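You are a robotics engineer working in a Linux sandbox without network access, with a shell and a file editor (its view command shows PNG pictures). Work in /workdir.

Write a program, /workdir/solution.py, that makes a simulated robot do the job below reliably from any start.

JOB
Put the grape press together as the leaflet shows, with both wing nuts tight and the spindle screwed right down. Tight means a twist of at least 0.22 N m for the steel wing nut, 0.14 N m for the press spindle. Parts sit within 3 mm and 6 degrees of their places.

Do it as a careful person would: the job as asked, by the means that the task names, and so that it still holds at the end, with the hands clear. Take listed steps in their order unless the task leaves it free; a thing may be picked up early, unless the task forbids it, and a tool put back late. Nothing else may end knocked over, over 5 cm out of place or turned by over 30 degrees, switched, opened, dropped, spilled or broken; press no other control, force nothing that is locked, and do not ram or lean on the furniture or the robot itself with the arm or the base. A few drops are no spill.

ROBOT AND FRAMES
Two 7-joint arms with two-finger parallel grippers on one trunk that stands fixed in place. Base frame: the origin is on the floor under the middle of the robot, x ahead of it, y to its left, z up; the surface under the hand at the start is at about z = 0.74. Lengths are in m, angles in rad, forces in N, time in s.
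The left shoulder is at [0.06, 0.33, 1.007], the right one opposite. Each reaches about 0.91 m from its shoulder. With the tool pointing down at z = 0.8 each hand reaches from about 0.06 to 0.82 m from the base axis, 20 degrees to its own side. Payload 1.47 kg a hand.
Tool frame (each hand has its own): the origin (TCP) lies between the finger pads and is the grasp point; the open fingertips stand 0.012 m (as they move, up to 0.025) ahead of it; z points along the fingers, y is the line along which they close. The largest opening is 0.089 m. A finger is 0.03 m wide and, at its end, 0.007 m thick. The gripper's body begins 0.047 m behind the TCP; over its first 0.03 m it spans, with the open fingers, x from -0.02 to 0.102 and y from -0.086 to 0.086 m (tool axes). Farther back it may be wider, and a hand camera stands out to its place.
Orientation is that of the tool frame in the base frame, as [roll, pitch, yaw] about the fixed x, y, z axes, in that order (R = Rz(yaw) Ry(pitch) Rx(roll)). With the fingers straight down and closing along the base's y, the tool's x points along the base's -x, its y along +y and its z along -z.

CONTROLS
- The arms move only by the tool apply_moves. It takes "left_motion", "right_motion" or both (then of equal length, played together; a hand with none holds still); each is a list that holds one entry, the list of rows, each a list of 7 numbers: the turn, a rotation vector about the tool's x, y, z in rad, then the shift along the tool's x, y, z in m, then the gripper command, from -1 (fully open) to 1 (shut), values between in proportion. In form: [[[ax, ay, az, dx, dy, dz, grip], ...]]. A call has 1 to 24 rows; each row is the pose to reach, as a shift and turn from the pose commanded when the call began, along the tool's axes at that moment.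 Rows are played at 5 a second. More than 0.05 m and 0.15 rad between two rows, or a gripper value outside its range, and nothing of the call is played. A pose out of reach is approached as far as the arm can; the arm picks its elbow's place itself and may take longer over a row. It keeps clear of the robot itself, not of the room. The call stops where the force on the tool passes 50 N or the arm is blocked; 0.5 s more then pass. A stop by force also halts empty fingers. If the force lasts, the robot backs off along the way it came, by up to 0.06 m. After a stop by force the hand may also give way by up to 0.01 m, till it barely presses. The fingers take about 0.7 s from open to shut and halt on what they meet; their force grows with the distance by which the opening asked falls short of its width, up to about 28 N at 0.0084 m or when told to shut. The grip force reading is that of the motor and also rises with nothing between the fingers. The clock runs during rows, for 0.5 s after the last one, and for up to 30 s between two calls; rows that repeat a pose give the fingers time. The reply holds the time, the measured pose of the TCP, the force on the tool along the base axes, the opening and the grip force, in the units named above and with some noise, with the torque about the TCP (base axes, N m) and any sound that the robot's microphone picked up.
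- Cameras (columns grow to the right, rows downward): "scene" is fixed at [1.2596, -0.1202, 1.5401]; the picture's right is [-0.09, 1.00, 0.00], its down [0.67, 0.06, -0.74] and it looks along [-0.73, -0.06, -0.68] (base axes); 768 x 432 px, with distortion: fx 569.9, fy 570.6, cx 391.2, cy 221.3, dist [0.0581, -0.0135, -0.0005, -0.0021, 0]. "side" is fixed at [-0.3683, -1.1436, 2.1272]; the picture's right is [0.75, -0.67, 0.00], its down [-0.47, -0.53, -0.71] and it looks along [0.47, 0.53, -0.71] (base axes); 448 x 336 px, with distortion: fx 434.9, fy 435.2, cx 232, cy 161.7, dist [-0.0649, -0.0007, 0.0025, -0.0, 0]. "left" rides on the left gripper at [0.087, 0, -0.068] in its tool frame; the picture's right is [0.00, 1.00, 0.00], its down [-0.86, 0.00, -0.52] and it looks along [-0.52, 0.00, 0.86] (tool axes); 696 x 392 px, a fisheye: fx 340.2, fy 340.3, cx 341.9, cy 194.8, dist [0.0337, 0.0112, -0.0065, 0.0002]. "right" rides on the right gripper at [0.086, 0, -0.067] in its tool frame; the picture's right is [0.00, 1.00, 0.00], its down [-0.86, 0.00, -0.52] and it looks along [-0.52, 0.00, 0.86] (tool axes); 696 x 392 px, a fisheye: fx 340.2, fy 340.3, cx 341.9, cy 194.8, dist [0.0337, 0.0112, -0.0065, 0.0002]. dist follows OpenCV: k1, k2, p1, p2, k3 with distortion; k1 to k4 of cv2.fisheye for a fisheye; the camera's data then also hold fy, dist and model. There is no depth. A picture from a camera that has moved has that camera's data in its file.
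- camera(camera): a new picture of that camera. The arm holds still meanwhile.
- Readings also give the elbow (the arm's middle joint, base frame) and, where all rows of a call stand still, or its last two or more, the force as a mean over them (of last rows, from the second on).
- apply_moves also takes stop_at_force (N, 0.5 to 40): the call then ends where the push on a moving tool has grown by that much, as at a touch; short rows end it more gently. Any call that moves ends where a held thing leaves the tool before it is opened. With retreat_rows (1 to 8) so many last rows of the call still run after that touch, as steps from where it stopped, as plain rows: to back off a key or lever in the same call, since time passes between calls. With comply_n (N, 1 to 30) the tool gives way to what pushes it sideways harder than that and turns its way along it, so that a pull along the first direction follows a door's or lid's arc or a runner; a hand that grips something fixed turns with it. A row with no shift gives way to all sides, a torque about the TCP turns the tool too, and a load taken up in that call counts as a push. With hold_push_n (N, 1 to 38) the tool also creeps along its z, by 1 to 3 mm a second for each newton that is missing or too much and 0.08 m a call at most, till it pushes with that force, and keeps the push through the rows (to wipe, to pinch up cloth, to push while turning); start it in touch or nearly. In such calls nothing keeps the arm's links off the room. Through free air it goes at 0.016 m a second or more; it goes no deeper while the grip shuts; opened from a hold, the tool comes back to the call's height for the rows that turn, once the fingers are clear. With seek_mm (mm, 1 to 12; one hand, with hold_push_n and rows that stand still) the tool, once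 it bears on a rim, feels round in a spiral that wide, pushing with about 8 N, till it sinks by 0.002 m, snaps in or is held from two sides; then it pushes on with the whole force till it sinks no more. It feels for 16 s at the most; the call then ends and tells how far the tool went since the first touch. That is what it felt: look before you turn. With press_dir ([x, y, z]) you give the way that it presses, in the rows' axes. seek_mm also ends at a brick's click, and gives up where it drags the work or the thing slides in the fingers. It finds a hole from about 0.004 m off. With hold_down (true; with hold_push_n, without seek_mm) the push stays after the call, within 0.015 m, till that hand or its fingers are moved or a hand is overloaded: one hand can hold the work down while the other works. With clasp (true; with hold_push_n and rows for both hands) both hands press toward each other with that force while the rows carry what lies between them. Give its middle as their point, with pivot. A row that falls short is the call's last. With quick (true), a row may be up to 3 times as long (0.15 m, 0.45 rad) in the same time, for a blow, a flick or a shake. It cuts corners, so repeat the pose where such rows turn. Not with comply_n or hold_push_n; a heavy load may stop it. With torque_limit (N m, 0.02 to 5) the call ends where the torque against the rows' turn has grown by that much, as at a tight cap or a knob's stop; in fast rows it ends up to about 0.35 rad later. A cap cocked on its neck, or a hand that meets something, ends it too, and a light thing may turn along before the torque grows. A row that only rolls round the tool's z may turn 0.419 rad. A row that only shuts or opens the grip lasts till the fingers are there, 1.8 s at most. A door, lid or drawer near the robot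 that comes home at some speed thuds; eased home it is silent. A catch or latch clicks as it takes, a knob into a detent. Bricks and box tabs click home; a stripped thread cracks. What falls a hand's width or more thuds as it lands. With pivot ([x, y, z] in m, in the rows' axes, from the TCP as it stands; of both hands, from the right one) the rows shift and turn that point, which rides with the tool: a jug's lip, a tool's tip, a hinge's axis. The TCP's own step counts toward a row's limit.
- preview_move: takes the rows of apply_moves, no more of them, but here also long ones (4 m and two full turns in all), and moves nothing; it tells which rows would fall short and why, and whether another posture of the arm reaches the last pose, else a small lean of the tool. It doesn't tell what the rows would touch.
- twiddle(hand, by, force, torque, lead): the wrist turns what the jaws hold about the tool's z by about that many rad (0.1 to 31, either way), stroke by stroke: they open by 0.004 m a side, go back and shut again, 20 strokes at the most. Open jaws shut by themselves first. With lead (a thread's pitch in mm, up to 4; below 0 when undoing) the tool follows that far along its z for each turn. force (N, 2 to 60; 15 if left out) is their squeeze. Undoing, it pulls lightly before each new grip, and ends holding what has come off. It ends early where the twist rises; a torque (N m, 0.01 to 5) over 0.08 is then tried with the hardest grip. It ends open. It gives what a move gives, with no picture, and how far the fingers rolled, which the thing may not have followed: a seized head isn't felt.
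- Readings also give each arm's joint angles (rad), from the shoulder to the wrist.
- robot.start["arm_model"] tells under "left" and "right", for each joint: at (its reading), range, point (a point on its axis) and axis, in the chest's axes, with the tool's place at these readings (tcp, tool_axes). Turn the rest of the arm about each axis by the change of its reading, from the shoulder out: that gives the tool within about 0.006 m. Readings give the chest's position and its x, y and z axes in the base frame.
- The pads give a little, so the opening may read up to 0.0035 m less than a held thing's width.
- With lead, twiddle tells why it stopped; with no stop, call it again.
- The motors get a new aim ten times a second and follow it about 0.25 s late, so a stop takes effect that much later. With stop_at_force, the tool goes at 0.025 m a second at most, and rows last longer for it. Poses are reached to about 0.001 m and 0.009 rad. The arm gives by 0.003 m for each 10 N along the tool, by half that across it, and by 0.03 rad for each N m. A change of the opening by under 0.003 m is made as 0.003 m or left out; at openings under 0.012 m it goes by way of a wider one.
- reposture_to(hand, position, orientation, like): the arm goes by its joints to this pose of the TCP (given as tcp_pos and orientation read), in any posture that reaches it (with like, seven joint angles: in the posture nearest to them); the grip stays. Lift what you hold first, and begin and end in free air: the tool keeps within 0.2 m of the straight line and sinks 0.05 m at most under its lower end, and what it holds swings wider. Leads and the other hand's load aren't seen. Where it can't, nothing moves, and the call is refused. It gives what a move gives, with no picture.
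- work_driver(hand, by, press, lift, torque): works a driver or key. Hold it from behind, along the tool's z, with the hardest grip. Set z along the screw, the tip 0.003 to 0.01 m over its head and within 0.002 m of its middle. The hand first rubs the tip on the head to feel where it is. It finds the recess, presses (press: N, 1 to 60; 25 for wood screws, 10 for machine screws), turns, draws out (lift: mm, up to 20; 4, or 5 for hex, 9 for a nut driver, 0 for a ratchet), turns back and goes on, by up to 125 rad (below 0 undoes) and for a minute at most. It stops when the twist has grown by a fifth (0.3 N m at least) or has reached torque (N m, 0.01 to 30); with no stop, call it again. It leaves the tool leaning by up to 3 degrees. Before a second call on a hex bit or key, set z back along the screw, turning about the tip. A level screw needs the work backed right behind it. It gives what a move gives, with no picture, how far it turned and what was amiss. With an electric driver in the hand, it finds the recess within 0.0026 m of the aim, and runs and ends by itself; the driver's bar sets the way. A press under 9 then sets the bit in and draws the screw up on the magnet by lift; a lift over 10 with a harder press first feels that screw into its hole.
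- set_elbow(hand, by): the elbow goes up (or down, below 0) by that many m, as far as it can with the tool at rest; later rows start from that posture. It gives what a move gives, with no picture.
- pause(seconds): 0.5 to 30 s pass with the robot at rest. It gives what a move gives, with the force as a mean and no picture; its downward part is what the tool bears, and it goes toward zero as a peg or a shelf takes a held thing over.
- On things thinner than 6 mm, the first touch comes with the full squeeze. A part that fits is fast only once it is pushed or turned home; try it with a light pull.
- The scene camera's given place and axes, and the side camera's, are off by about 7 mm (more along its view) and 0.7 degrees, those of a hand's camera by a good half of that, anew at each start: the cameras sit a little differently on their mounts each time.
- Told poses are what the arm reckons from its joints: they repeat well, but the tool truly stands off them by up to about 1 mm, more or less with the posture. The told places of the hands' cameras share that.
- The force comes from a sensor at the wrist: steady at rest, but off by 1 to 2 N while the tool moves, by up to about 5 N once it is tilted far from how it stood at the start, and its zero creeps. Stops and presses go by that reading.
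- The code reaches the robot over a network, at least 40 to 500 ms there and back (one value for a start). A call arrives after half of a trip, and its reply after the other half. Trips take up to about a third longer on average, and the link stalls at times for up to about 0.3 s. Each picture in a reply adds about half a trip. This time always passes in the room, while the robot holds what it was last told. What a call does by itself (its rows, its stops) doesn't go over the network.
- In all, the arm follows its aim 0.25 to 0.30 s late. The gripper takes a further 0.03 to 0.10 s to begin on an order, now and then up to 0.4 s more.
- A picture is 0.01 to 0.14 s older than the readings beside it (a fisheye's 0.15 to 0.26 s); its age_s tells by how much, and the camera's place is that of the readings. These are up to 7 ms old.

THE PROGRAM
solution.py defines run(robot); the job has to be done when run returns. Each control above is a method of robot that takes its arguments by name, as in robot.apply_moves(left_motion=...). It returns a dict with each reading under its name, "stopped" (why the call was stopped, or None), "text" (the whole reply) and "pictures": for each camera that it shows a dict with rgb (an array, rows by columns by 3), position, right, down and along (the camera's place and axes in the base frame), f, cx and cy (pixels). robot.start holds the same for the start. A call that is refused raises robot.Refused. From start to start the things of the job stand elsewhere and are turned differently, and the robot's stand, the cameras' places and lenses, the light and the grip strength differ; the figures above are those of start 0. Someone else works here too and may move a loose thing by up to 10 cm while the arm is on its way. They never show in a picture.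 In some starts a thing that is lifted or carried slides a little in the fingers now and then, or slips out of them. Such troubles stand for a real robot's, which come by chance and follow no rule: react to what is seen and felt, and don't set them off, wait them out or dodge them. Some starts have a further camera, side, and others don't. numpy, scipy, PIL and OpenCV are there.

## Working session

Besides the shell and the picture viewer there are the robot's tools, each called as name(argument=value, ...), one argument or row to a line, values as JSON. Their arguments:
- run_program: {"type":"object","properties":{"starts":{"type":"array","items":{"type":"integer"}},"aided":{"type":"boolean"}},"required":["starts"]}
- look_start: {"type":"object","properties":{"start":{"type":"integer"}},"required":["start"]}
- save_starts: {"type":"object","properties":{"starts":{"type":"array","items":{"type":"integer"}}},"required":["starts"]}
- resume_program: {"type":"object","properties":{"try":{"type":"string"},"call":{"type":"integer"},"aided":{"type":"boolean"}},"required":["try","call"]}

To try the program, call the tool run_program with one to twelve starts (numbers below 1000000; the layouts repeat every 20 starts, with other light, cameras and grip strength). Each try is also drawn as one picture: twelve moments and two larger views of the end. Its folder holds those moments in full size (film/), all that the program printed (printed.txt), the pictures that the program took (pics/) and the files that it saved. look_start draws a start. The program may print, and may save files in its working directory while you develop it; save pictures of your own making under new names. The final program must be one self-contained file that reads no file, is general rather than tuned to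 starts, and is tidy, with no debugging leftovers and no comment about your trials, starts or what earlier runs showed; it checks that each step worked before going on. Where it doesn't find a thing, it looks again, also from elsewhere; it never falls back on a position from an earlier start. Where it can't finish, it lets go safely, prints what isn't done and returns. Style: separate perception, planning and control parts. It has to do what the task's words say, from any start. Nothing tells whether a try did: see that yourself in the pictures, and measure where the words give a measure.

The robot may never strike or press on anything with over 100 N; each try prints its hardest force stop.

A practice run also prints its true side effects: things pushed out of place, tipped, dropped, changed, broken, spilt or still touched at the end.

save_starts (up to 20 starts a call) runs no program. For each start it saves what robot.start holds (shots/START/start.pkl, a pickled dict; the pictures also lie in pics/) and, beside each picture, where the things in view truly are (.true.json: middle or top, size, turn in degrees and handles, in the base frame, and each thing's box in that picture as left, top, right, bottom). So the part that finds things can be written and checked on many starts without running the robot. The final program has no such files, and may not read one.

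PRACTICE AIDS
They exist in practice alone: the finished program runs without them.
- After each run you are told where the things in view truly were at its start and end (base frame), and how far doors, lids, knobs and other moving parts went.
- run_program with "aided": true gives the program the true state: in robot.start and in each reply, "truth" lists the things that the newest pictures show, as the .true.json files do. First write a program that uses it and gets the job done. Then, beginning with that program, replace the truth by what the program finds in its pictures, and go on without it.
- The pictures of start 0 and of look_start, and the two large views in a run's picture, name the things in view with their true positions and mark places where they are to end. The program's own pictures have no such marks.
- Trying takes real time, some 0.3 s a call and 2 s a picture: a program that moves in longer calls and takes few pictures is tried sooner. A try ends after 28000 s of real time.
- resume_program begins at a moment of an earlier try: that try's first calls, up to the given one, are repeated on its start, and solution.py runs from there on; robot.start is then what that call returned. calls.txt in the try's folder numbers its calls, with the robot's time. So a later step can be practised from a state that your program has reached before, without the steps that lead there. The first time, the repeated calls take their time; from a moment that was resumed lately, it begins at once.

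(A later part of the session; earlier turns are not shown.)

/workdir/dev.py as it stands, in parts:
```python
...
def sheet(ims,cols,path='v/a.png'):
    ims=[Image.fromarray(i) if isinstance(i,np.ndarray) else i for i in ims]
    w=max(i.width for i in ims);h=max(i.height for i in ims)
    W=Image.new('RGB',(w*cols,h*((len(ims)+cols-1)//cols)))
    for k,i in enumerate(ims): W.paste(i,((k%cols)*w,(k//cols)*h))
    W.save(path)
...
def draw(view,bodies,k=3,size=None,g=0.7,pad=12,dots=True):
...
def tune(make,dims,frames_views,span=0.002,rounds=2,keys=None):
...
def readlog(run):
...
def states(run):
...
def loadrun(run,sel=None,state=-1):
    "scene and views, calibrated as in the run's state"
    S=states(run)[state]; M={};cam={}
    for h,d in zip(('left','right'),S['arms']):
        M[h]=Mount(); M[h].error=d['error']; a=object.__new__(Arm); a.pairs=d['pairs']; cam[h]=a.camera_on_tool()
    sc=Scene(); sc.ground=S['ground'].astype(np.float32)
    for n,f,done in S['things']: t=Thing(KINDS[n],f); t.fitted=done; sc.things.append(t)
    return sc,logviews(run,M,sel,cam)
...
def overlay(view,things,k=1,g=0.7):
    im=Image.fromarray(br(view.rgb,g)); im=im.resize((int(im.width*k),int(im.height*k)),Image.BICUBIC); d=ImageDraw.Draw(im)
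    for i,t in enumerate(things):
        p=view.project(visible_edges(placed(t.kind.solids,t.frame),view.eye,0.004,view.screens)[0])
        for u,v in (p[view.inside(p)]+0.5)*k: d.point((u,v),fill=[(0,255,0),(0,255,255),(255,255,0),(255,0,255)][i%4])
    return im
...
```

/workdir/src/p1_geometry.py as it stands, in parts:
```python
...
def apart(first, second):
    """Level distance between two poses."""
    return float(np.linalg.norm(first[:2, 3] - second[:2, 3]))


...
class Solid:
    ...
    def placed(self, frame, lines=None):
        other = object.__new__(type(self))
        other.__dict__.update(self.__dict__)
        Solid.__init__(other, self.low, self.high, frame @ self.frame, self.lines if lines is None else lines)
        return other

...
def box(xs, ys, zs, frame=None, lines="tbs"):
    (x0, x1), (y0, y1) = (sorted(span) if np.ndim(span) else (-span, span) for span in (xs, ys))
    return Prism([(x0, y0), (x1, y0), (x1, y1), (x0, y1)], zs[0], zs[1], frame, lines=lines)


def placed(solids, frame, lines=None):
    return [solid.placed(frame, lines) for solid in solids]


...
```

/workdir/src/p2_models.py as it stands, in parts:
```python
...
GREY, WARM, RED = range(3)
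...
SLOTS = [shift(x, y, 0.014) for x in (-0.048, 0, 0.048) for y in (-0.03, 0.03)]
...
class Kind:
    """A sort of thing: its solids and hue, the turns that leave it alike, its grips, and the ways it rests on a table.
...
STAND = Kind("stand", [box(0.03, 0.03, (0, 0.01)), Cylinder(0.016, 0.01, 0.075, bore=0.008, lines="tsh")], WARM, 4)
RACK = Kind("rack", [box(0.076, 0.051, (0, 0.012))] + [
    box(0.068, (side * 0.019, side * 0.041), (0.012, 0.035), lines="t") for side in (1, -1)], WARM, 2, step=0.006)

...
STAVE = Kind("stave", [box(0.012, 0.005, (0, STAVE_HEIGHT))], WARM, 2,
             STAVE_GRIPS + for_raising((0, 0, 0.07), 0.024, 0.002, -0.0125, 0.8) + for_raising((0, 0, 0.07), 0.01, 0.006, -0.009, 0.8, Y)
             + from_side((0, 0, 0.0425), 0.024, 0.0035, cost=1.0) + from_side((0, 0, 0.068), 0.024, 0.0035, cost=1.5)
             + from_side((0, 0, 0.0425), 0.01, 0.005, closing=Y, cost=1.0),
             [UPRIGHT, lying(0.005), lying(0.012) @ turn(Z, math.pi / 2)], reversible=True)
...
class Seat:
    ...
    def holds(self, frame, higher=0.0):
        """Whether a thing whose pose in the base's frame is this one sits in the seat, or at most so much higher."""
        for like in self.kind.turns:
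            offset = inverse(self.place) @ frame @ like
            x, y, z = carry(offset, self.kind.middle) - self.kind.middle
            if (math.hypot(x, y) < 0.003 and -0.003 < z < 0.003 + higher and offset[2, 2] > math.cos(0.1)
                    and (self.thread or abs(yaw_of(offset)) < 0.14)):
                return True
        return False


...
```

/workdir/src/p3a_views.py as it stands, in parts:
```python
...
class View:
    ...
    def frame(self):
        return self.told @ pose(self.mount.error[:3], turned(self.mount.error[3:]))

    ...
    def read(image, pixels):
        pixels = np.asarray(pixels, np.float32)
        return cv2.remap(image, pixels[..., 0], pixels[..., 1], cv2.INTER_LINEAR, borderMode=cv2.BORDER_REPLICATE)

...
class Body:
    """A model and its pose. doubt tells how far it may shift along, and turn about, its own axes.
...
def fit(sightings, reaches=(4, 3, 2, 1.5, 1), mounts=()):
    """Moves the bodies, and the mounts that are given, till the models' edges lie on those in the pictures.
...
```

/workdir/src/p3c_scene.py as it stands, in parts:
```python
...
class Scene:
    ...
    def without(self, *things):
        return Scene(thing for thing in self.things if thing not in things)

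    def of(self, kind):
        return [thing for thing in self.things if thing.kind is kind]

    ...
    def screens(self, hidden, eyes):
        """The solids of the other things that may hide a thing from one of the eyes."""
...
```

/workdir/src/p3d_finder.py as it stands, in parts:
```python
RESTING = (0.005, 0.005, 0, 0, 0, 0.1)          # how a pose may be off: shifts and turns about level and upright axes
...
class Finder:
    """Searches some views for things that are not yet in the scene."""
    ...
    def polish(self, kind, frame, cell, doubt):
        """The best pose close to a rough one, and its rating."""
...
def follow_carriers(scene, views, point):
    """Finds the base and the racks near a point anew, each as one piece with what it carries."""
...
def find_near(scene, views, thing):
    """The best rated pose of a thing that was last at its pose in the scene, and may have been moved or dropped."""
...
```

run_program(
  starts=[0,1,2,3],
)

```text
start 0: the program ran to its end; ended at 546 s after 174 calls; force stops 0; side effects: none; picture: runs/023_start0/film.png
truly, at the start (base frame, m): oak stave middle [0.385, 0.109, 0.796], turned -86.0 degrees; oak stave middle [0.389, 0.061, 0.796], turned -86.0 degrees; oak stave middle [0.392, 0.013, 0.796], turned -86.0 degrees; oak stave middle [0.445, 0.113, 0.796], turned -86.0 degrees; oak stave middle [0.449, 0.065, 0.796], turned -86.0 degrees; oak stave middle [0.452, 0.017, 0.796], turned -86.0 degrees; oak stave middle [0.495, -0.383, 0.796], turned -103.0 degrees; oak stave middle [0.484, -0.429, 0.796], turned -103.0 degrees; oak stave middle [0.473, -0.476, 0.796], turned -103.0 degrees; oak stave middle [0.554, -0.397, 0.796], turned -103.0 degrees; oak stave middle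 [0.542, -0.443, 0.796], turned -103.0 degrees; oak stave middle [0.531, -0.49, 0.796], turned -103.0 degrees; pressing plate middle [0.593, 0.241, 0.773], turned 109.0 degrees; basket hoop middle [0.618, 0.059, 0.748], turned -89.0 degrees; press yoke middle [0.391, -0.185, 0.751], turned -91.0 degrees; brass collar middle [0.767, -0.475, 0.755], turned -53.0 degrees
truly, at the end (base frame, m): oak stave middle [0.385, 0.109, 0.796], turned -86.0 degrees; oak stave middle [0.389, 0.061, 0.796], turned -86.0 degrees; oak stave middle [0.392, 0.013, 0.796], turned -86.0 degrees; oak stave middle [0.445, 0.113, 0.796], turned -86.0 degrees; oak stave middle [0.449, 0.065, 0.796], turned -86.0 degrees; oak stave middle [0.452, 0.017, 0.796], turned -86.0 degrees; oak stave middle [0.495, -0.383, 0.796], turned -103.0 degrees; oak stave middle [0.484, -0.429, 0.796], turned -103.0 degrees; oak stave middle [0.473, -0.476, 0.796], turned -103.0 degrees; oak stave middle [0.554, -0.397, 0.796], turned -103.0 degrees; oak stave middle [0.542, -0.443, 0.796], turned -103.0 degrees; oak stave middle [0.531, -0.49, 0.796], turned -103.0 degrees; pressing plate middle [0.574, -0.199, 0.803], turned 94.0 degrees; basket hoop middle [0.618, 0.059, 0.748], turned -89.0 degrees; press yoke middle [0.391, -0.185, 0.751], turned -91.0 degrees; brass collar middle [0.767, -0.475, 0.755], turned -53.0 degrees
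Trouble: the plate is not where it was
Trouble: the stave is not where it was
Trouble: the stave is not where it was
Trouble: the stave is not where it was
Trouble: the stave is not where it was
Trouble: the stave is not where it was
Trouble: the stave is not where it was
Trouble: the stave is not where it was
Giving up: the stave could not be fitted
Not done: 12 x stave, 1 x hoop, 2 x collar, 1 x yoke, 2 x wing nut, 1 x spindle

start 1: the program ran to its end; ended at 438 s after 138 calls; force stops 0; side effects: none; picture: runs/023_start1/film.png
truly, at the start (base frame, m): oak stave middle [0.551, 0.211, 0.796], turned -89.0 degrees; oak stave middle [0.552, 0.163, 0.796], turned -89.0 degrees; oak stave middle [0.553, 0.115, 0.796], turned -89.0 degrees; oak stave middle [0.611, 0.212, 0.796], turned -89.0 degrees; oak stave middle [0.612, 0.164, 0.796], turned -89.0 degrees; oak stave middle [0.613, 0.116, 0.796], turned -89.0 degrees; oak stave middle [0.542, -0.339, 0.796], turned -88.0 degrees; oak stave middle [0.544, -0.387, 0.796], turned -88.0 degrees; oak stave middle [0.545, -0.435, 0.796], turned -88.0 degrees; oak stave middle [0.602, -0.337, 0.796], turned -88.0 degrees; oak stave middle [0.603, -0.384, 0.796], turned -88.0 degrees; oak stave middle [0.605, -0.432, 0.796], turned -88.0 degrees; pressing plate middle [0.706, 0.339, 0.773], turned 159.0 degrees; basket hoop middle [0.728, 0.133, 0.748], turned 96.0 degrees; press yoke middle [0.474, -0.021, 0.751], turned 85.0 degrees; brass collar middle [0.817, -0.309, 0.755], turned 26.0 degrees
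truly, at the end (base frame, m): oak stave middle [0.551, 0.211, 0.796], turned -89.0 degrees; oak stave middle [0.552, 0.163, 0.796], turned -89.0 degrees; oak stave middle [0.553, 0.115, 0.796], turned -89.0 degrees; oak stave middle [0.611, 0.212, 0.796], turned -89.0 degrees; oak stave middle [0.612, 0.164, 0.796], turned -89.0 degrees; oak stave middle [0.613, 0.116, 0.796], turned -89.0 degrees; oak stave middle [0.542, -0.339, 0.796], turned -88.0 degrees; oak stave middle [0.544, -0.387, 0.796], turned -88.0 degrees; oak stave middle [0.545, -0.435, 0.796], turned -88.0 degrees; oak stave middle [0.602, -0.337, 0.796], turned -88.0 degrees; oak stave middle [0.603, -0.384, 0.796], turned -88.0 degrees; oak stave middle [0.605, -0.432, 0.796], turned -88.0 degrees; pressing plate middle [0.674, -0.1, 0.803], turned 133.0 degrees; basket hoop middle [0.728, 0.133, 0.748], turned 96.0 degrees; press yoke middle [0.474, -0.021, 0.751], turned 85.0 degrees; brass collar middle [0.817, -0.309, 0.755], turned 26.0 degrees
Trouble: the stave is not where it was
Trouble: the stave is not where it was
Trouble: the stave is not where it was
Trouble: the stave is not where it was
Trouble: the stave is not where it was
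Trouble: the stave is not where it was
Trouble: the stave is not where it was
Giving up: the stave could not be fitted
Not done: 12 x stave, 1 x hoop, 2 x collar, 1 x yoke, 2 x wing nut, 1 x spindle

start 2: the program ran to its end; ended at 486 s after 158 calls; force stops 0; side effects: none; picture: runs/023_start2/film.png
truly, at the start (base frame, m): oak stave middle [0.488, 0.067, 0.796], turned -90.0 degrees; oak stave middle [0.488, 0.019, 0.796], turned -90.0 degrees; oak stave middle [0.488, -0.029, 0.796], turned -90.0 degrees; oak stave middle [0.548, 0.066, 0.796], turned -90.0 degrees; oak stave middle [0.548, 0.018, 0.796], turned -90.0 degrees; oak stave middle [0.548, -0.03, 0.796], turned -90.0 degrees; oak stave middle [0.465, -0.423, 0.796], turned -87.0 degrees; oak stave middle [0.468, -0.471, 0.796], turned -87.0 degrees; oak stave middle [0.471, -0.519, 0.796], turned -87.0 degrees; oak stave middle [0.525, -0.42, 0.796], turned -87.0 degrees; oak stave middle [0.528, -0.468, 0.796], turned -87.0 degrees; oak stave middle [0.53, -0.515, 0.796], turned -87.0 degrees; pressing plate middle [0.532, 0.209, 0.773], turned 55.0 degrees; basket hoop middle [0.692, 0.051, 0.748], turned -87.0 degrees; press yoke middle [0.456, -0.235, 0.751], turned -87.0 degrees; brass collar middle [0.6, -0.352, 0.755], turned -141.0 degrees
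truly, at the end (base frame, m): oak stave middle [0.488, 0.067, 0.796], turned -90.0 degrees; oak stave middle [0.488, 0.019, 0.796], turned -90.0 degrees; oak stave middle [0.488, -0.029, 0.796], turned -90.0 degrees; oak stave middle [0.548, 0.066, 0.796], turned -90.0 degrees; oak stave middle [0.548, 0.018, 0.796], turned -90.0 degrees; oak stave middle [0.548, -0.03, 0.796], turned -90.0 degrees; oak stave middle [0.465, -0.423, 0.796], turned -87.0 degrees; oak stave middle [0.468, -0.471, 0.796], turned -87.0 degrees; oak stave middle [0.471, -0.519, 0.796], turned -87.0 degrees; oak stave middle [0.525, -0.42, 0.796], turned -87.0 degrees; oak stave middle [0.528, -0.468, 0.796], turned -87.0 degrees; oak stave middle [0.53, -0.515, 0.796], turned -87.0 degrees; pressing plate middle [0.625, -0.201, 0.803], turned 13.0 degrees; basket hoop middle [0.692, 0.051, 0.748], turned -87.0 degrees; press yoke middle [0.456, -0.235, 0.751], turned -87.0 degrees; brass collar middle [0.6, -0.352, 0.755], turned -141.0 degrees
Trouble: the stave is not where it was
Trouble: the stave is not where it was
Trouble: the stave is not where it was
Trouble: the stave is not where it was
Trouble: the stave is not where it was
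Trouble: the stave is not where it was
Trouble: the stave is not where it was
Giving up: the stave could not be fitted
Not done: 12 x stave, 1 x hoop, 2 x collar, 1 x yoke, 2 x wing nut, 1 x spindle

start 3: the program ran to its end; ended at 458 s after 158 calls; force stops 0; side effects: none; picture: runs/023_start3/film.png
truly, at the start (base frame, m): oak stave middle [0.417, 0.081, 0.796], turned -90.0 degrees; oak stave middle [0.417, 0.033, 0.796], turned -90.0 degrees; oak stave middle [0.417, -0.015, 0.796], turned -90.0 degrees; oak stave middle [0.477, 0.081, 0.796], turned -90.0 degrees; oak stave middle [0.477, 0.033, 0.796], turned -90.0 degrees; oak stave middle [0.477, -0.015, 0.796], turned -90.0 degrees; oak stave middle [0.393, -0.439, 0.796], turned -89.0 degrees; oak stave middle [0.394, -0.487, 0.796], turned -89.0 degrees; oak stave middle [0.395, -0.535, 0.796], turned -89.0 degrees; oak stave middle [0.453, -0.437, 0.796], turned -89.0 degrees; oak stave middle [0.454, -0.485, 0.796], turned -89.0 degrees; oak stave middle [0.455, -0.533, 0.796], turned -89.0 degrees; pressing plate middle [0.501, 0.22, 0.773], turned 14.0 degrees; basket hoop middle [0.661, 0.138, 0.748], turned -98.0 degrees; press yoke middle [0.367, -0.197, 0.751], turned 91.0 degrees; brass collar middle [0.333, -0.502, 0.755], turned 121.0 degrees
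truly, at the end (base frame, m): oak stave middle [0.417, 0.081, 0.796], turned -90.0 degrees; oak stave middle [0.417, 0.033, 0.796], turned -90.0 degrees; oak stave middle [0.417, -0.015, 0.796], turned -90.0 degrees; oak stave middle [0.477, 0.081, 0.796], turned -90.0 degrees; oak stave middle [0.477, 0.033, 0.796], turned -90.0 degrees; oak stave middle [0.477, -0.015, 0.796], turned -90.0 degrees; oak stave middle [0.393, -0.439, 0.796], turned -89.0 degrees; oak stave middle [0.394, -0.487, 0.796], turned -89.0 degrees; oak stave middle [0.395, -0.535, 0.796], turned -89.0 degrees; oak stave middle [0.453, -0.437, 0.796], turned -89.0 degrees; oak stave middle [0.454, -0.485, 0.796], turned -89.0 degrees; oak stave middle [0.455, -0.533, 0.796], turned -89.0 degrees; pressing plate middle [0.525, -0.199, 0.803], turned -57.0 degrees; basket hoop middle [0.661, 0.138, 0.748], turned -98.0 degrees; press yoke middle [0.367, -0.197, 0.751], turned 91.0 degrees; brass collar middle [0.333, -0.502, 0.755], turned 121.0 degrees
Trouble: the stave is not where it was
Trouble: the stave is not where it was
Trouble: the stave is not where it was
Trouble: the stave is not where it was
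Trouble: the stave is not where it was
Trouble: the stave is not where it was
Trouble: the stave is not where it was
Giving up: the stave could not be fitted
Not done: 12 x stave, 1 x hoop, 2 x collar, 1 x yoke, 2 x wing nut, 1 x spindle
```

```bash
cd /workdir; for n in 0 1; do grep -v stock runs/023_start$n/notes.txt | head -16 | cut -c1-190; done; cat > t28.py <<'E'
from dev import *
run=sys.argv[1]; sel=list(map(int,sys.argv[3:])); sc,V=loadrun(run,sel,int(sys.argv[2]))
sheet([overlay(v,sc.things,1) for v in V],2)
E
grep -h take runs/023_start[0-3]/notes.txt | awk '{print $NF}' | tr '\n' ' '
```

```text
    at [-1.087  0.14   1.068  1.733 -0.124  1.34  -1.567] 35.1
    at [-0.6    0.34   1.121  1.592 -0.309  1.405 -1.019] 38.7
    at [ 0.274  0.792  0.878  0.859 -0.585  1.686 -0.67 ] 42.4
    at [-0.972  0.211  0.742  1.62  -0.15   1.368 -1.784] 76.7
    at [-0.796  0.124  0.965  1.731 -0.103  1.337 -1.382] 80.3
    at [-0.185  0.478  0.944  1.381 -0.384  1.473 -0.829] 84.0
    at [-0.607  0.372  0.969  1.805 -0.333  1.143 -1.876] 133.8
    at [ 0.475  0.997  0.843  0.763 -0.705  1.431 -1.876] 150.6
base [ 0.575 -0.2    0.74 ] -0.0007 [array([-0.001,  0.005, -0.004,  0.002,  0.011, -0.008]), array([-0.001,  0.003, -0.011,  0.002, -0.005, -0.001])] t 161.9
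  take plate left grip 1 cost 0.5 rating 0.00 moved [ 8.441 -7.32   0.   ] t 177.1 call 57
TROUBLE the plate is not where it was call 57
    at [-0.518  0.379  0.764  1.815 -0.297  1.068 -1.901] 184.3
  located plate 0.64 [0.614 0.316 0.74 ] up [0. 0. 1.] was [0.593 0.242 0.74 ] t 195.6
  take plate left grip 1 cost 0.5 rating 0.73 moved [-0.373 -0.548  0.   ] t 203.6 call 66
    pinch gap 0.0003 width 0.0240 [-0.12  0.32 -0.41]
    in hand 0.91 [ 0.221 -0.09  -2.017] [ 0.    -0.03   0.006]
    at [-1.08   0.161  1.079  1.721 -0.154  1.347 -1.539] 36.9
    at [-0.623  0.335  1.141  1.6   -0.302  1.395 -1.021] 40.7
    at [ 0.274  0.796  0.881  0.859 -0.59   1.686 -0.668] 44.4
    at [-0.974  0.211  0.74   1.62  -0.145  1.365 -1.784] 79.3
    at [-0.803  0.14   0.979  1.721 -0.12   1.344 -1.37 ] 83.2
    at [-0.185  0.489  0.948  1.368 -0.387  1.487 -0.831] 86.9
    at [-0.108  0.899  0.915  1.031 -0.672  1.487 -1.824] 136.9
    at [ 0.208  0.939  0.815  0.97  -0.677  1.253 -1.841] 153.4
base [ 0.674 -0.098  0.74 ] -0.0005 [array([ 0.006,  0.008,  0.004, -0.   , -0.004, -0.008]), array([-0.006,  0.004,  0.001,  0.004,  0.009,  0.009])] t 164.9
  take plate left grip 1 cost 0.6 rating 0.70 moved [-0.181 -0.464  0.   ] t 179.7 call 58
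    pinch gap 0.0002 width 0.0240 [ 0.3  -0.57 -0.24]
    in hand 0.88 [ 0.197 -0.232 -0.207] [ 0.    -0.017  0.017]
    base 0.85 [-0.029 -0.5   -1.1  ]
  [64] apply_moves stopped in row 13 (left hand): the force on the tool changed by as muc 
    lowered gap 0.0028 [ 1.2 -0.7 -1.1]
    seated? 0.77 [-0.558  0.404  1.146] [0.013 0.016 0.027]
57 66 80 94 108 122 136 150 164 58 72 81 90 99 108 117 126 61 72 86 100 114 128 138 149 61 72 86 100 114 124 138 149 
```

```bash
cd /workdir && for n in 0 1 2; do grep -v "stock\|    at" runs/023_start$n/notes.txt | sed -n 7,16p | cut -c1-190; done; python3 t28.py runs/023_start1 -1 72 81 90 99; python3 - <<'E'
from dev import *
L=readlog('runs/023_start1'); print([(r['call'],round(r['real'])) for n,k,r in L[::12]])
E
```

```text
    in hand 0.91 [ 0.221 -0.09  -2.017] [ 0.    -0.03   0.006]
    base 0.86 [-0.285  0.188  0.097]
  [72] apply_moves stopped in row 13 (left hand): the force on the tool changed by as muc 
    lowered gap 0.0031 [-0.4  0.6 -1.5]
    seated? 0.79 [-0.601  1.037  1.524] [ 0.01   0.014 -0.002]
  take stave right grip 0 cost 0.2 rating 0.00 moved [-0.417 -0.708  0.   ] t 240.3 call 80
TROUBLE the stave is not where it was call 80
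  carrier rack 0.44 [-0.048 -0.396 -0.   ]
  located stave 0.25 [0.375 0.124 0.745] up [0. 1. 0.] was [0.385 0.109 0.754] t 269.0
  take stave right grip 0 cost 0.2 rating 0.00 moved [ 0.309 -0.125 -0.   ] t 286.6 call 94
    lowered gap 0.0028 [ 1.2 -0.7 -1.1]
    seated? 0.77 [-0.558  0.404  1.146] [0.013 0.016 0.027]
  take stave right grip 7 cost 2.5 rating 0.00 moved [-0.159 -0.625  0.   ] t 215.6 call 72
TROUBLE the stave is not where it was call 72
  carrier rack 0.48 [-0.295 -0.333 -0.   ]
  located stave 0.38 [ 0.604 -0.452  0.775] up [-0.121  0.991  0.062] was [ 0.601 -0.334  0.754] t 235.6
  take stave right grip 7 cost 2.5 rating 0.00 moved [-0.061  0.079  0.   ] t 246.8 call 81
TROUBLE the stave is not where it was call 81
  carrier rack 0.43 [ 0.281 -0.019 -0.   ]
  located stave 0.42 [ 0.611 -0.372  0.745] up [0. 1. 0.] was [ 0.603 -0.383  0.754] t 266.7
    lowered gap 0.0032 [-0.1 -0.1 -1.6]
    seated? 0.80 [-0.526 -0.563  2.328] [-0.007  0.021  0.001]
  take stave right grip 0 cost 0.2 rating 0.00 moved [-2.094  0.173 -0.   ] t 209.7 call 72
TROUBLE the stave is not where it was call 72
  carrier rack 0.46 [-0.513 -0.136  0.   ]
  located stave 0.30 [ 0.531 -0.042  0.769] up [ 0.546 -0.695  0.468] was [0.489 0.067 0.754] t 237.7
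  take stave right grip 0 cost 0.3 rating 0.00 moved [ 0.049  0.259 -0.   ] t 255.3 call 86
TROUBLE the stave is not where it was call 86
  carrier rack 0.41 [-0.18  -0.471 -0.   ]
  located stave 0.31 [0.483 0.077 0.745] up [0. 1. 0.] was [0.488 0.019 0.754] t 283.2
[(0, 0), (12, 31), (24, 61), (36, 90), (48, 310), (60, 353), (72, 390), (84, 431), (96, 475), (108, 518), (120, 557), (132, 597)]
```

View /workdir/v/a.png

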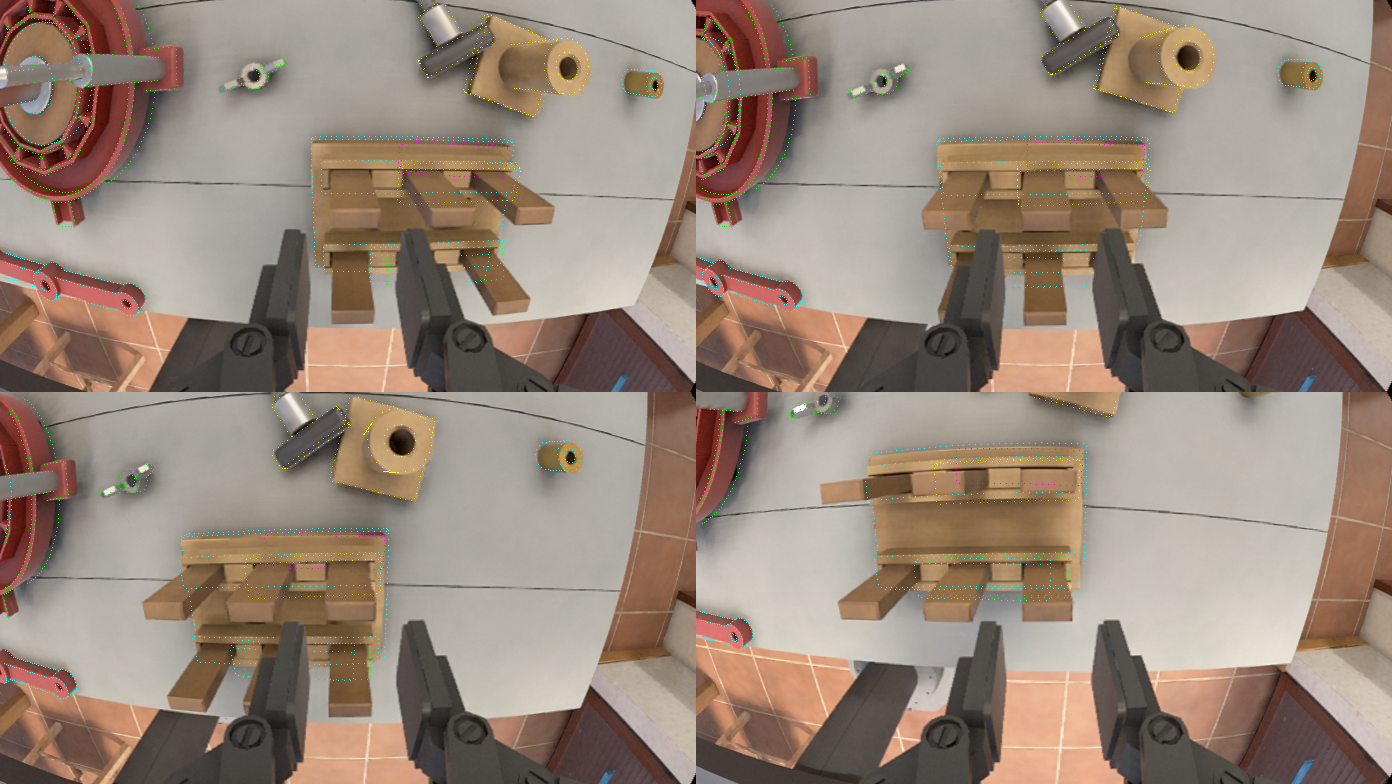

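```bash
cd /workdir && cat > t29.py <<'E'
from dev import *
st=states('runs/023_start1'); print([s['call'] for s in st][:4])
sc,V=loadrun('runs/023_start1',[72,81,90,99,108,117],1)
r=min(sc.of(RACK),key=lambda t:t.frame[1,3])
def make(px,py,ph,L,a,b,c,d,h,e,f):
    S=[box(px,py,(0,ph))]
    for s in (1,-1):
        S+=[box(L,(s*a,s*b),(ph,h),lines='t'),box(L,(s*c,s*d),(ph,h),lines='t')]
        S+=[box((t*e,t*f),(s*b,s*c),(ph,h),lines='t') for t in (1,-1)]
    return S+[x for sl in SLOTS for x in placed(STAVE.solids,sl)]
D=dict(px=.076,py=.051,ph=.012,L=.068,a=.019,b=.024,c=.036,d=.041,h=.035,e=.014,f=.034)
for i in range(2):
    b=Body(make(**D),r.frame,RESTING); fit([(b,v) for v in V]); r.frame=b.frame; print(b.support)
    D=tune(make,D,[(r.frame,v) for v in V],0.003,2); print(D)
sheet([draw(v,[Body(make(**D),r.frame,RESTING)],size=640,dots=i%2) for v in (V[1],V[3]) for i in (0,1)],2)
E
python3 t29.py
```

```text
[56, 67, 79, 88]
0.6761295481807277
{'px': 0.07497, 'py': 0.0502, 'ph': 0.01225, 'L': 0.06523, 'a': 0.02259, 'b': 0.02288, 'c': 0.03725, 'd': 0.03754, 'h': 0.03366, 'e': 0.01063, 'f': 0.03408}
0.8928811734625218
{'px': 0.07501, 'py': 0.05024, 'ph': 0.01218, 'L': 0.06521, 'a': 0.02251, 'b': 0.02294, 'c': 0.0371, 'd': 0.03739, 'h': 0.03345, 'e': 0.00717, 'f': 0.03808}
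```

View /workdir/v/a.png

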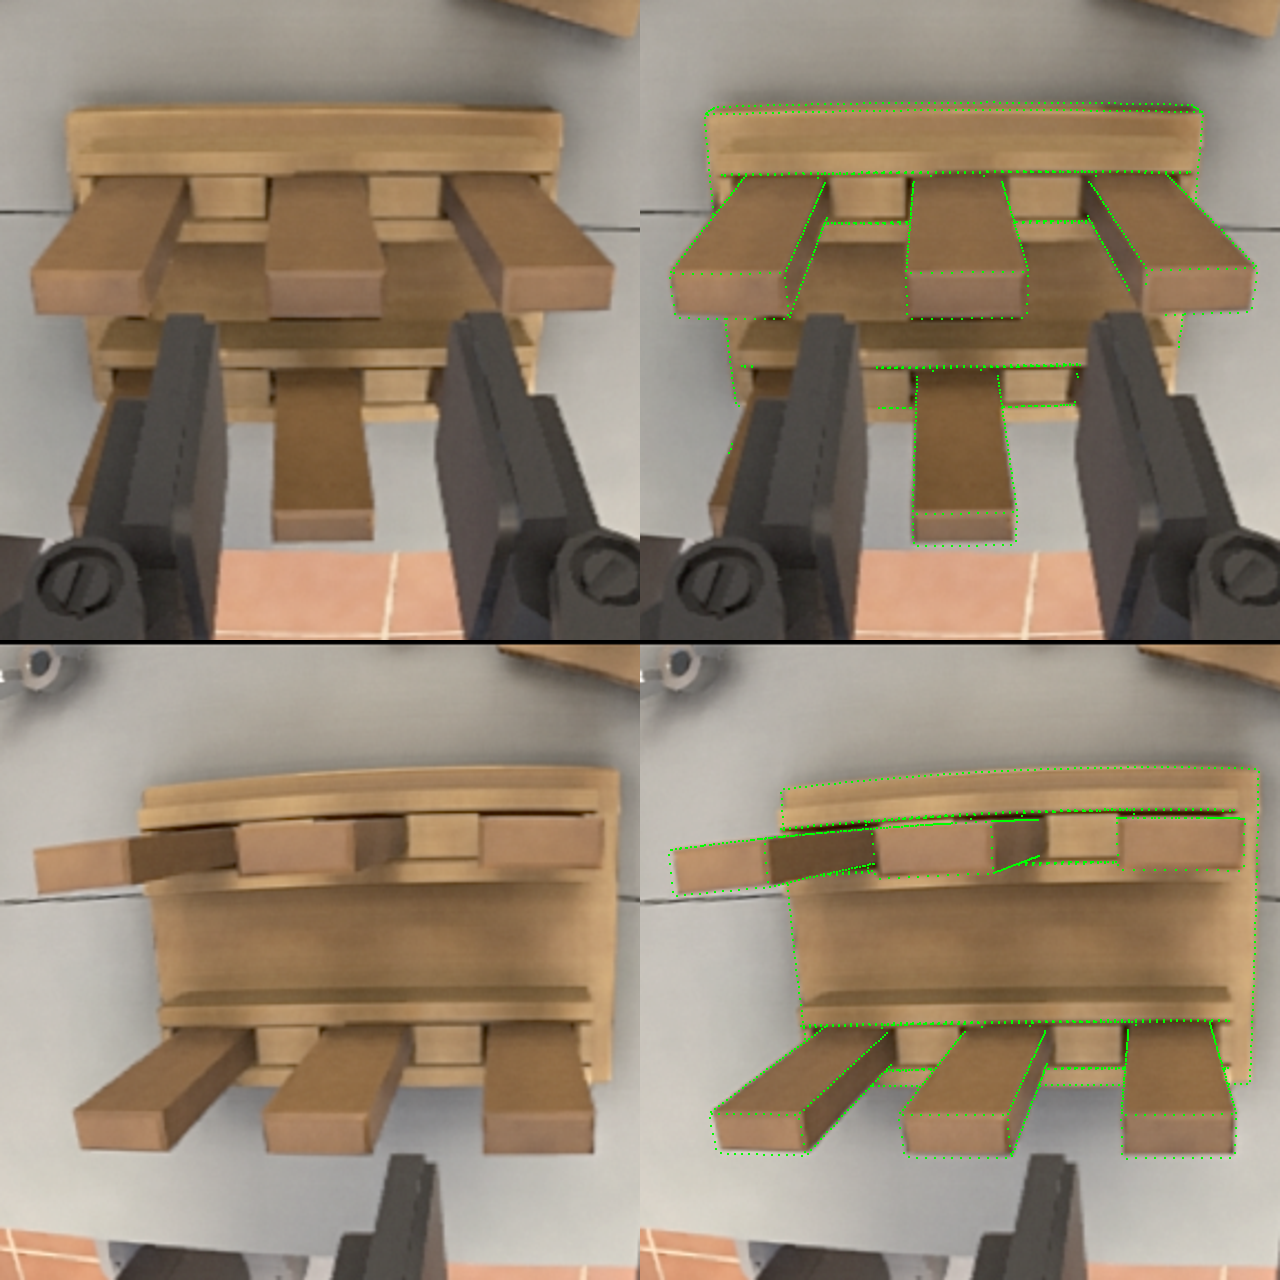

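```bash
cd /workdir && python3 - <<'E'
s=open('src/p2_models.py').read()
s=s.replace('''RACK = Kind("rack", [box(0.076, 0.051, (0, 0.012))] + [
    box(0.068, (side * 0.019, side * 0.041), (0.012, 0.035), lines="t") for side in (1, -1)], WARM, 2, step=0.006)''','''RACK = Kind("rack", [box(0.075, 0.05, (0, 0.012))] + [
    box(0.066, (y - 0.0024, y + 0.0024), (0.012, 0.034), lines="t") for y in (-0.0396, -0.0204, 0.0204, 0.0396)], WARM, 2, step=0.006)''')
s=s.replace("and -0.003 < z < 0.003 + higher","and -0.004 < z < 0.004 + higher")
open('src/p2_models.py','w').write(s)
E
cat > t30.py <<'E'
from dev import *
for n in map(int,sys.argv[1:]):
    run=f'runs/023_start{n}'; calls=[int(l.split()[-1]) for l in open(run+'/notes.txt') if 'take stave' in l]
    st=states(run); k=max(i for i,s in enumerate(st) if s['call']<calls[0])
    sc,V=loadrun(run,None,k); by={v.call:v for v in V}
    for c in calls:
        v=by[c]; t=min(sc.of(STAVE),key=lambda t:apart(t.frame,v.tool)); t0=time.time()
        r,f=Finder(sc.without(t),[v]).polish(STAVE,t.frame,.002,RESTING); print(n,c,'%.2f'%r,1000*(f-t.frame)[:3,3],'%.1fs'%(time.time()-t0))
        vs=[w for w in V if c<w.call<c+12][:3]
        if c==calls[0]:
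            sc.things.remove(t); follow_carriers(sc,vs,t.middle); t1=time.time(); r,f=find_near(sc,vs,t); sc.things.append(t); print('  near %.2f'%r,1000*(f-t.frame)[:3,3],f[2,:3],t1-t0,time.time()-t1)
E
(python3 t30.py 0 2 > v/o0.txt 2>&1 &) ; python3 t30.py 1 3; sleep 5; cat v/o0.txt
```

```text
1 72 0.64 [-0.1611 -0.6307 -0.    ] 0.2s
  carrier rack 0.61 [-0.4961 -0.4478 -0.    ]
  near 0.54 [-0.6896 -1.1892  0.4861] [-0.004   0.0107  0.9999] 1.1398115158081055 3.0708751678466797
1 81 0.66 [0.1466 0.1875 0.    ] 0.1s
1 90 0.70 [ 0.547   0.0775 -0.    ] 0.1s
1 99 0.77 [ 0.5206 -0.1726 -0.    ] 0.1s
1 108 0.72 [ 0.266  -0.2453 -0.    ] 0.2s
1 117 0.74 [-0.1292 -0.3631 -0.    ] 0.2s
1 126 0.69 [-0.8761  0.8887  0.    ] 0.1s
3 72 0.50 [-0.3228 -0.2213  0.    ] 0.2s
  carrier rack 0.62 [-0.0589  0.3043 -0.    ]
  near 0.60 [ 0.1863  0.1862 -0.2806] [ 0.0002 -0.0027  1.    ] 0.993598461151123 3.0424587726593018
3 86 0.43 [ 0.4488 -0.3073  0.    ] 0.1s
3 100 0.45 [-0.0395 -0.8135  0.    ] 0.1s
3 114 0.65 [-0.148  -0.1322 -0.    ] 0.2s
3 124 0.59 [-0.2413 -0.4691  0.    ] 0.2s
3 138 0.59 [-0.2898 -0.3485  0.    ] 0.2s
3 149 0.45 [ 0.6903  0.3075 -0.    ] 0.2s
0 80 0.37 [ 0.1638 -0.7411  0.    ] 0.2s
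  carrier rack 0.57 [ 0.0834 -0.4832 -0.    ]
  near 0.48 [ 0.355  -0.4208 -0.2214] [ 0.0024 -0.001   1.    ] 1.1467328071594238 3.085383176803589
0 94 0.36 [ 0.1855 -0.0819 -0.    ] 0.2s
0 108 0.46 [ 0.507  -0.3094 -0.    ] 0.2s
0 122 0.60 [-0.0032 -0.0344 -0.    ] 0.2s
0 136 0.48 [-0.0172 -0.2778 -0.    ] 0.2s
0 150 0.65 [ 0.0064  0.1742 -0.    ] 0.1s
0 164 0.42 [ 0.1043 -0.343  -0.    ] 0.1s
2 72 0.38 [-2.1159  0.2662  0.    ] 0.2s
  carrier rack 0.54 [-0.1792 -0.1823  0.    ]
  near 0.55 [-0.0833 -0.3818  0.2053] [ 0.0027 -0.0005  1.    ] 1.0467486381530762 3.133375883102417
2 86 0.37 [-0.2853  0.2379 -0.    ] 0.2s
2 100 0.41 [-1.7295 -0.989   0.    ] 0.2s
2 114 0.40 [-1.0633  0.1249  0.    ] 0.2s
2 128 0.59 [-0.7651  0.2685 -0.    ] 0.2s
2 138 0.58 [-0.6939  0.2231 -0.    ] 0.1s
2 149 0.51 [ 0.9871 -0.3309  0.    ] 0.2s
```

```bash
cd /workdir && cat > t31.py <<'E'
from dev import *
ims=[]
for n,c in ((0,80),(0,94),(2,72),(2,100),(2,114),(3,86)):
    run=f'runs/023_start{n}'; sc,V=loadrun(run,[c],1 if n!=0 else 2); v=V[0]; t=min(sc.of(STAVE),key=lambda t:apart(t.frame,v.tool))
    r,f=Finder(sc.without(t),[v]).polish(STAVE,t.frame,.002,RESTING); t.frame=f
    b=Body(STAVE.solids,f,RESTING,screens=sc.screens(t,[v.eye])); ims+=[draw(v,[b],size=340,dots=d,pad=30) for d in (0,1)]
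sheet(ims,4)
E
python3 t31.py
```

```text
(no output)
```

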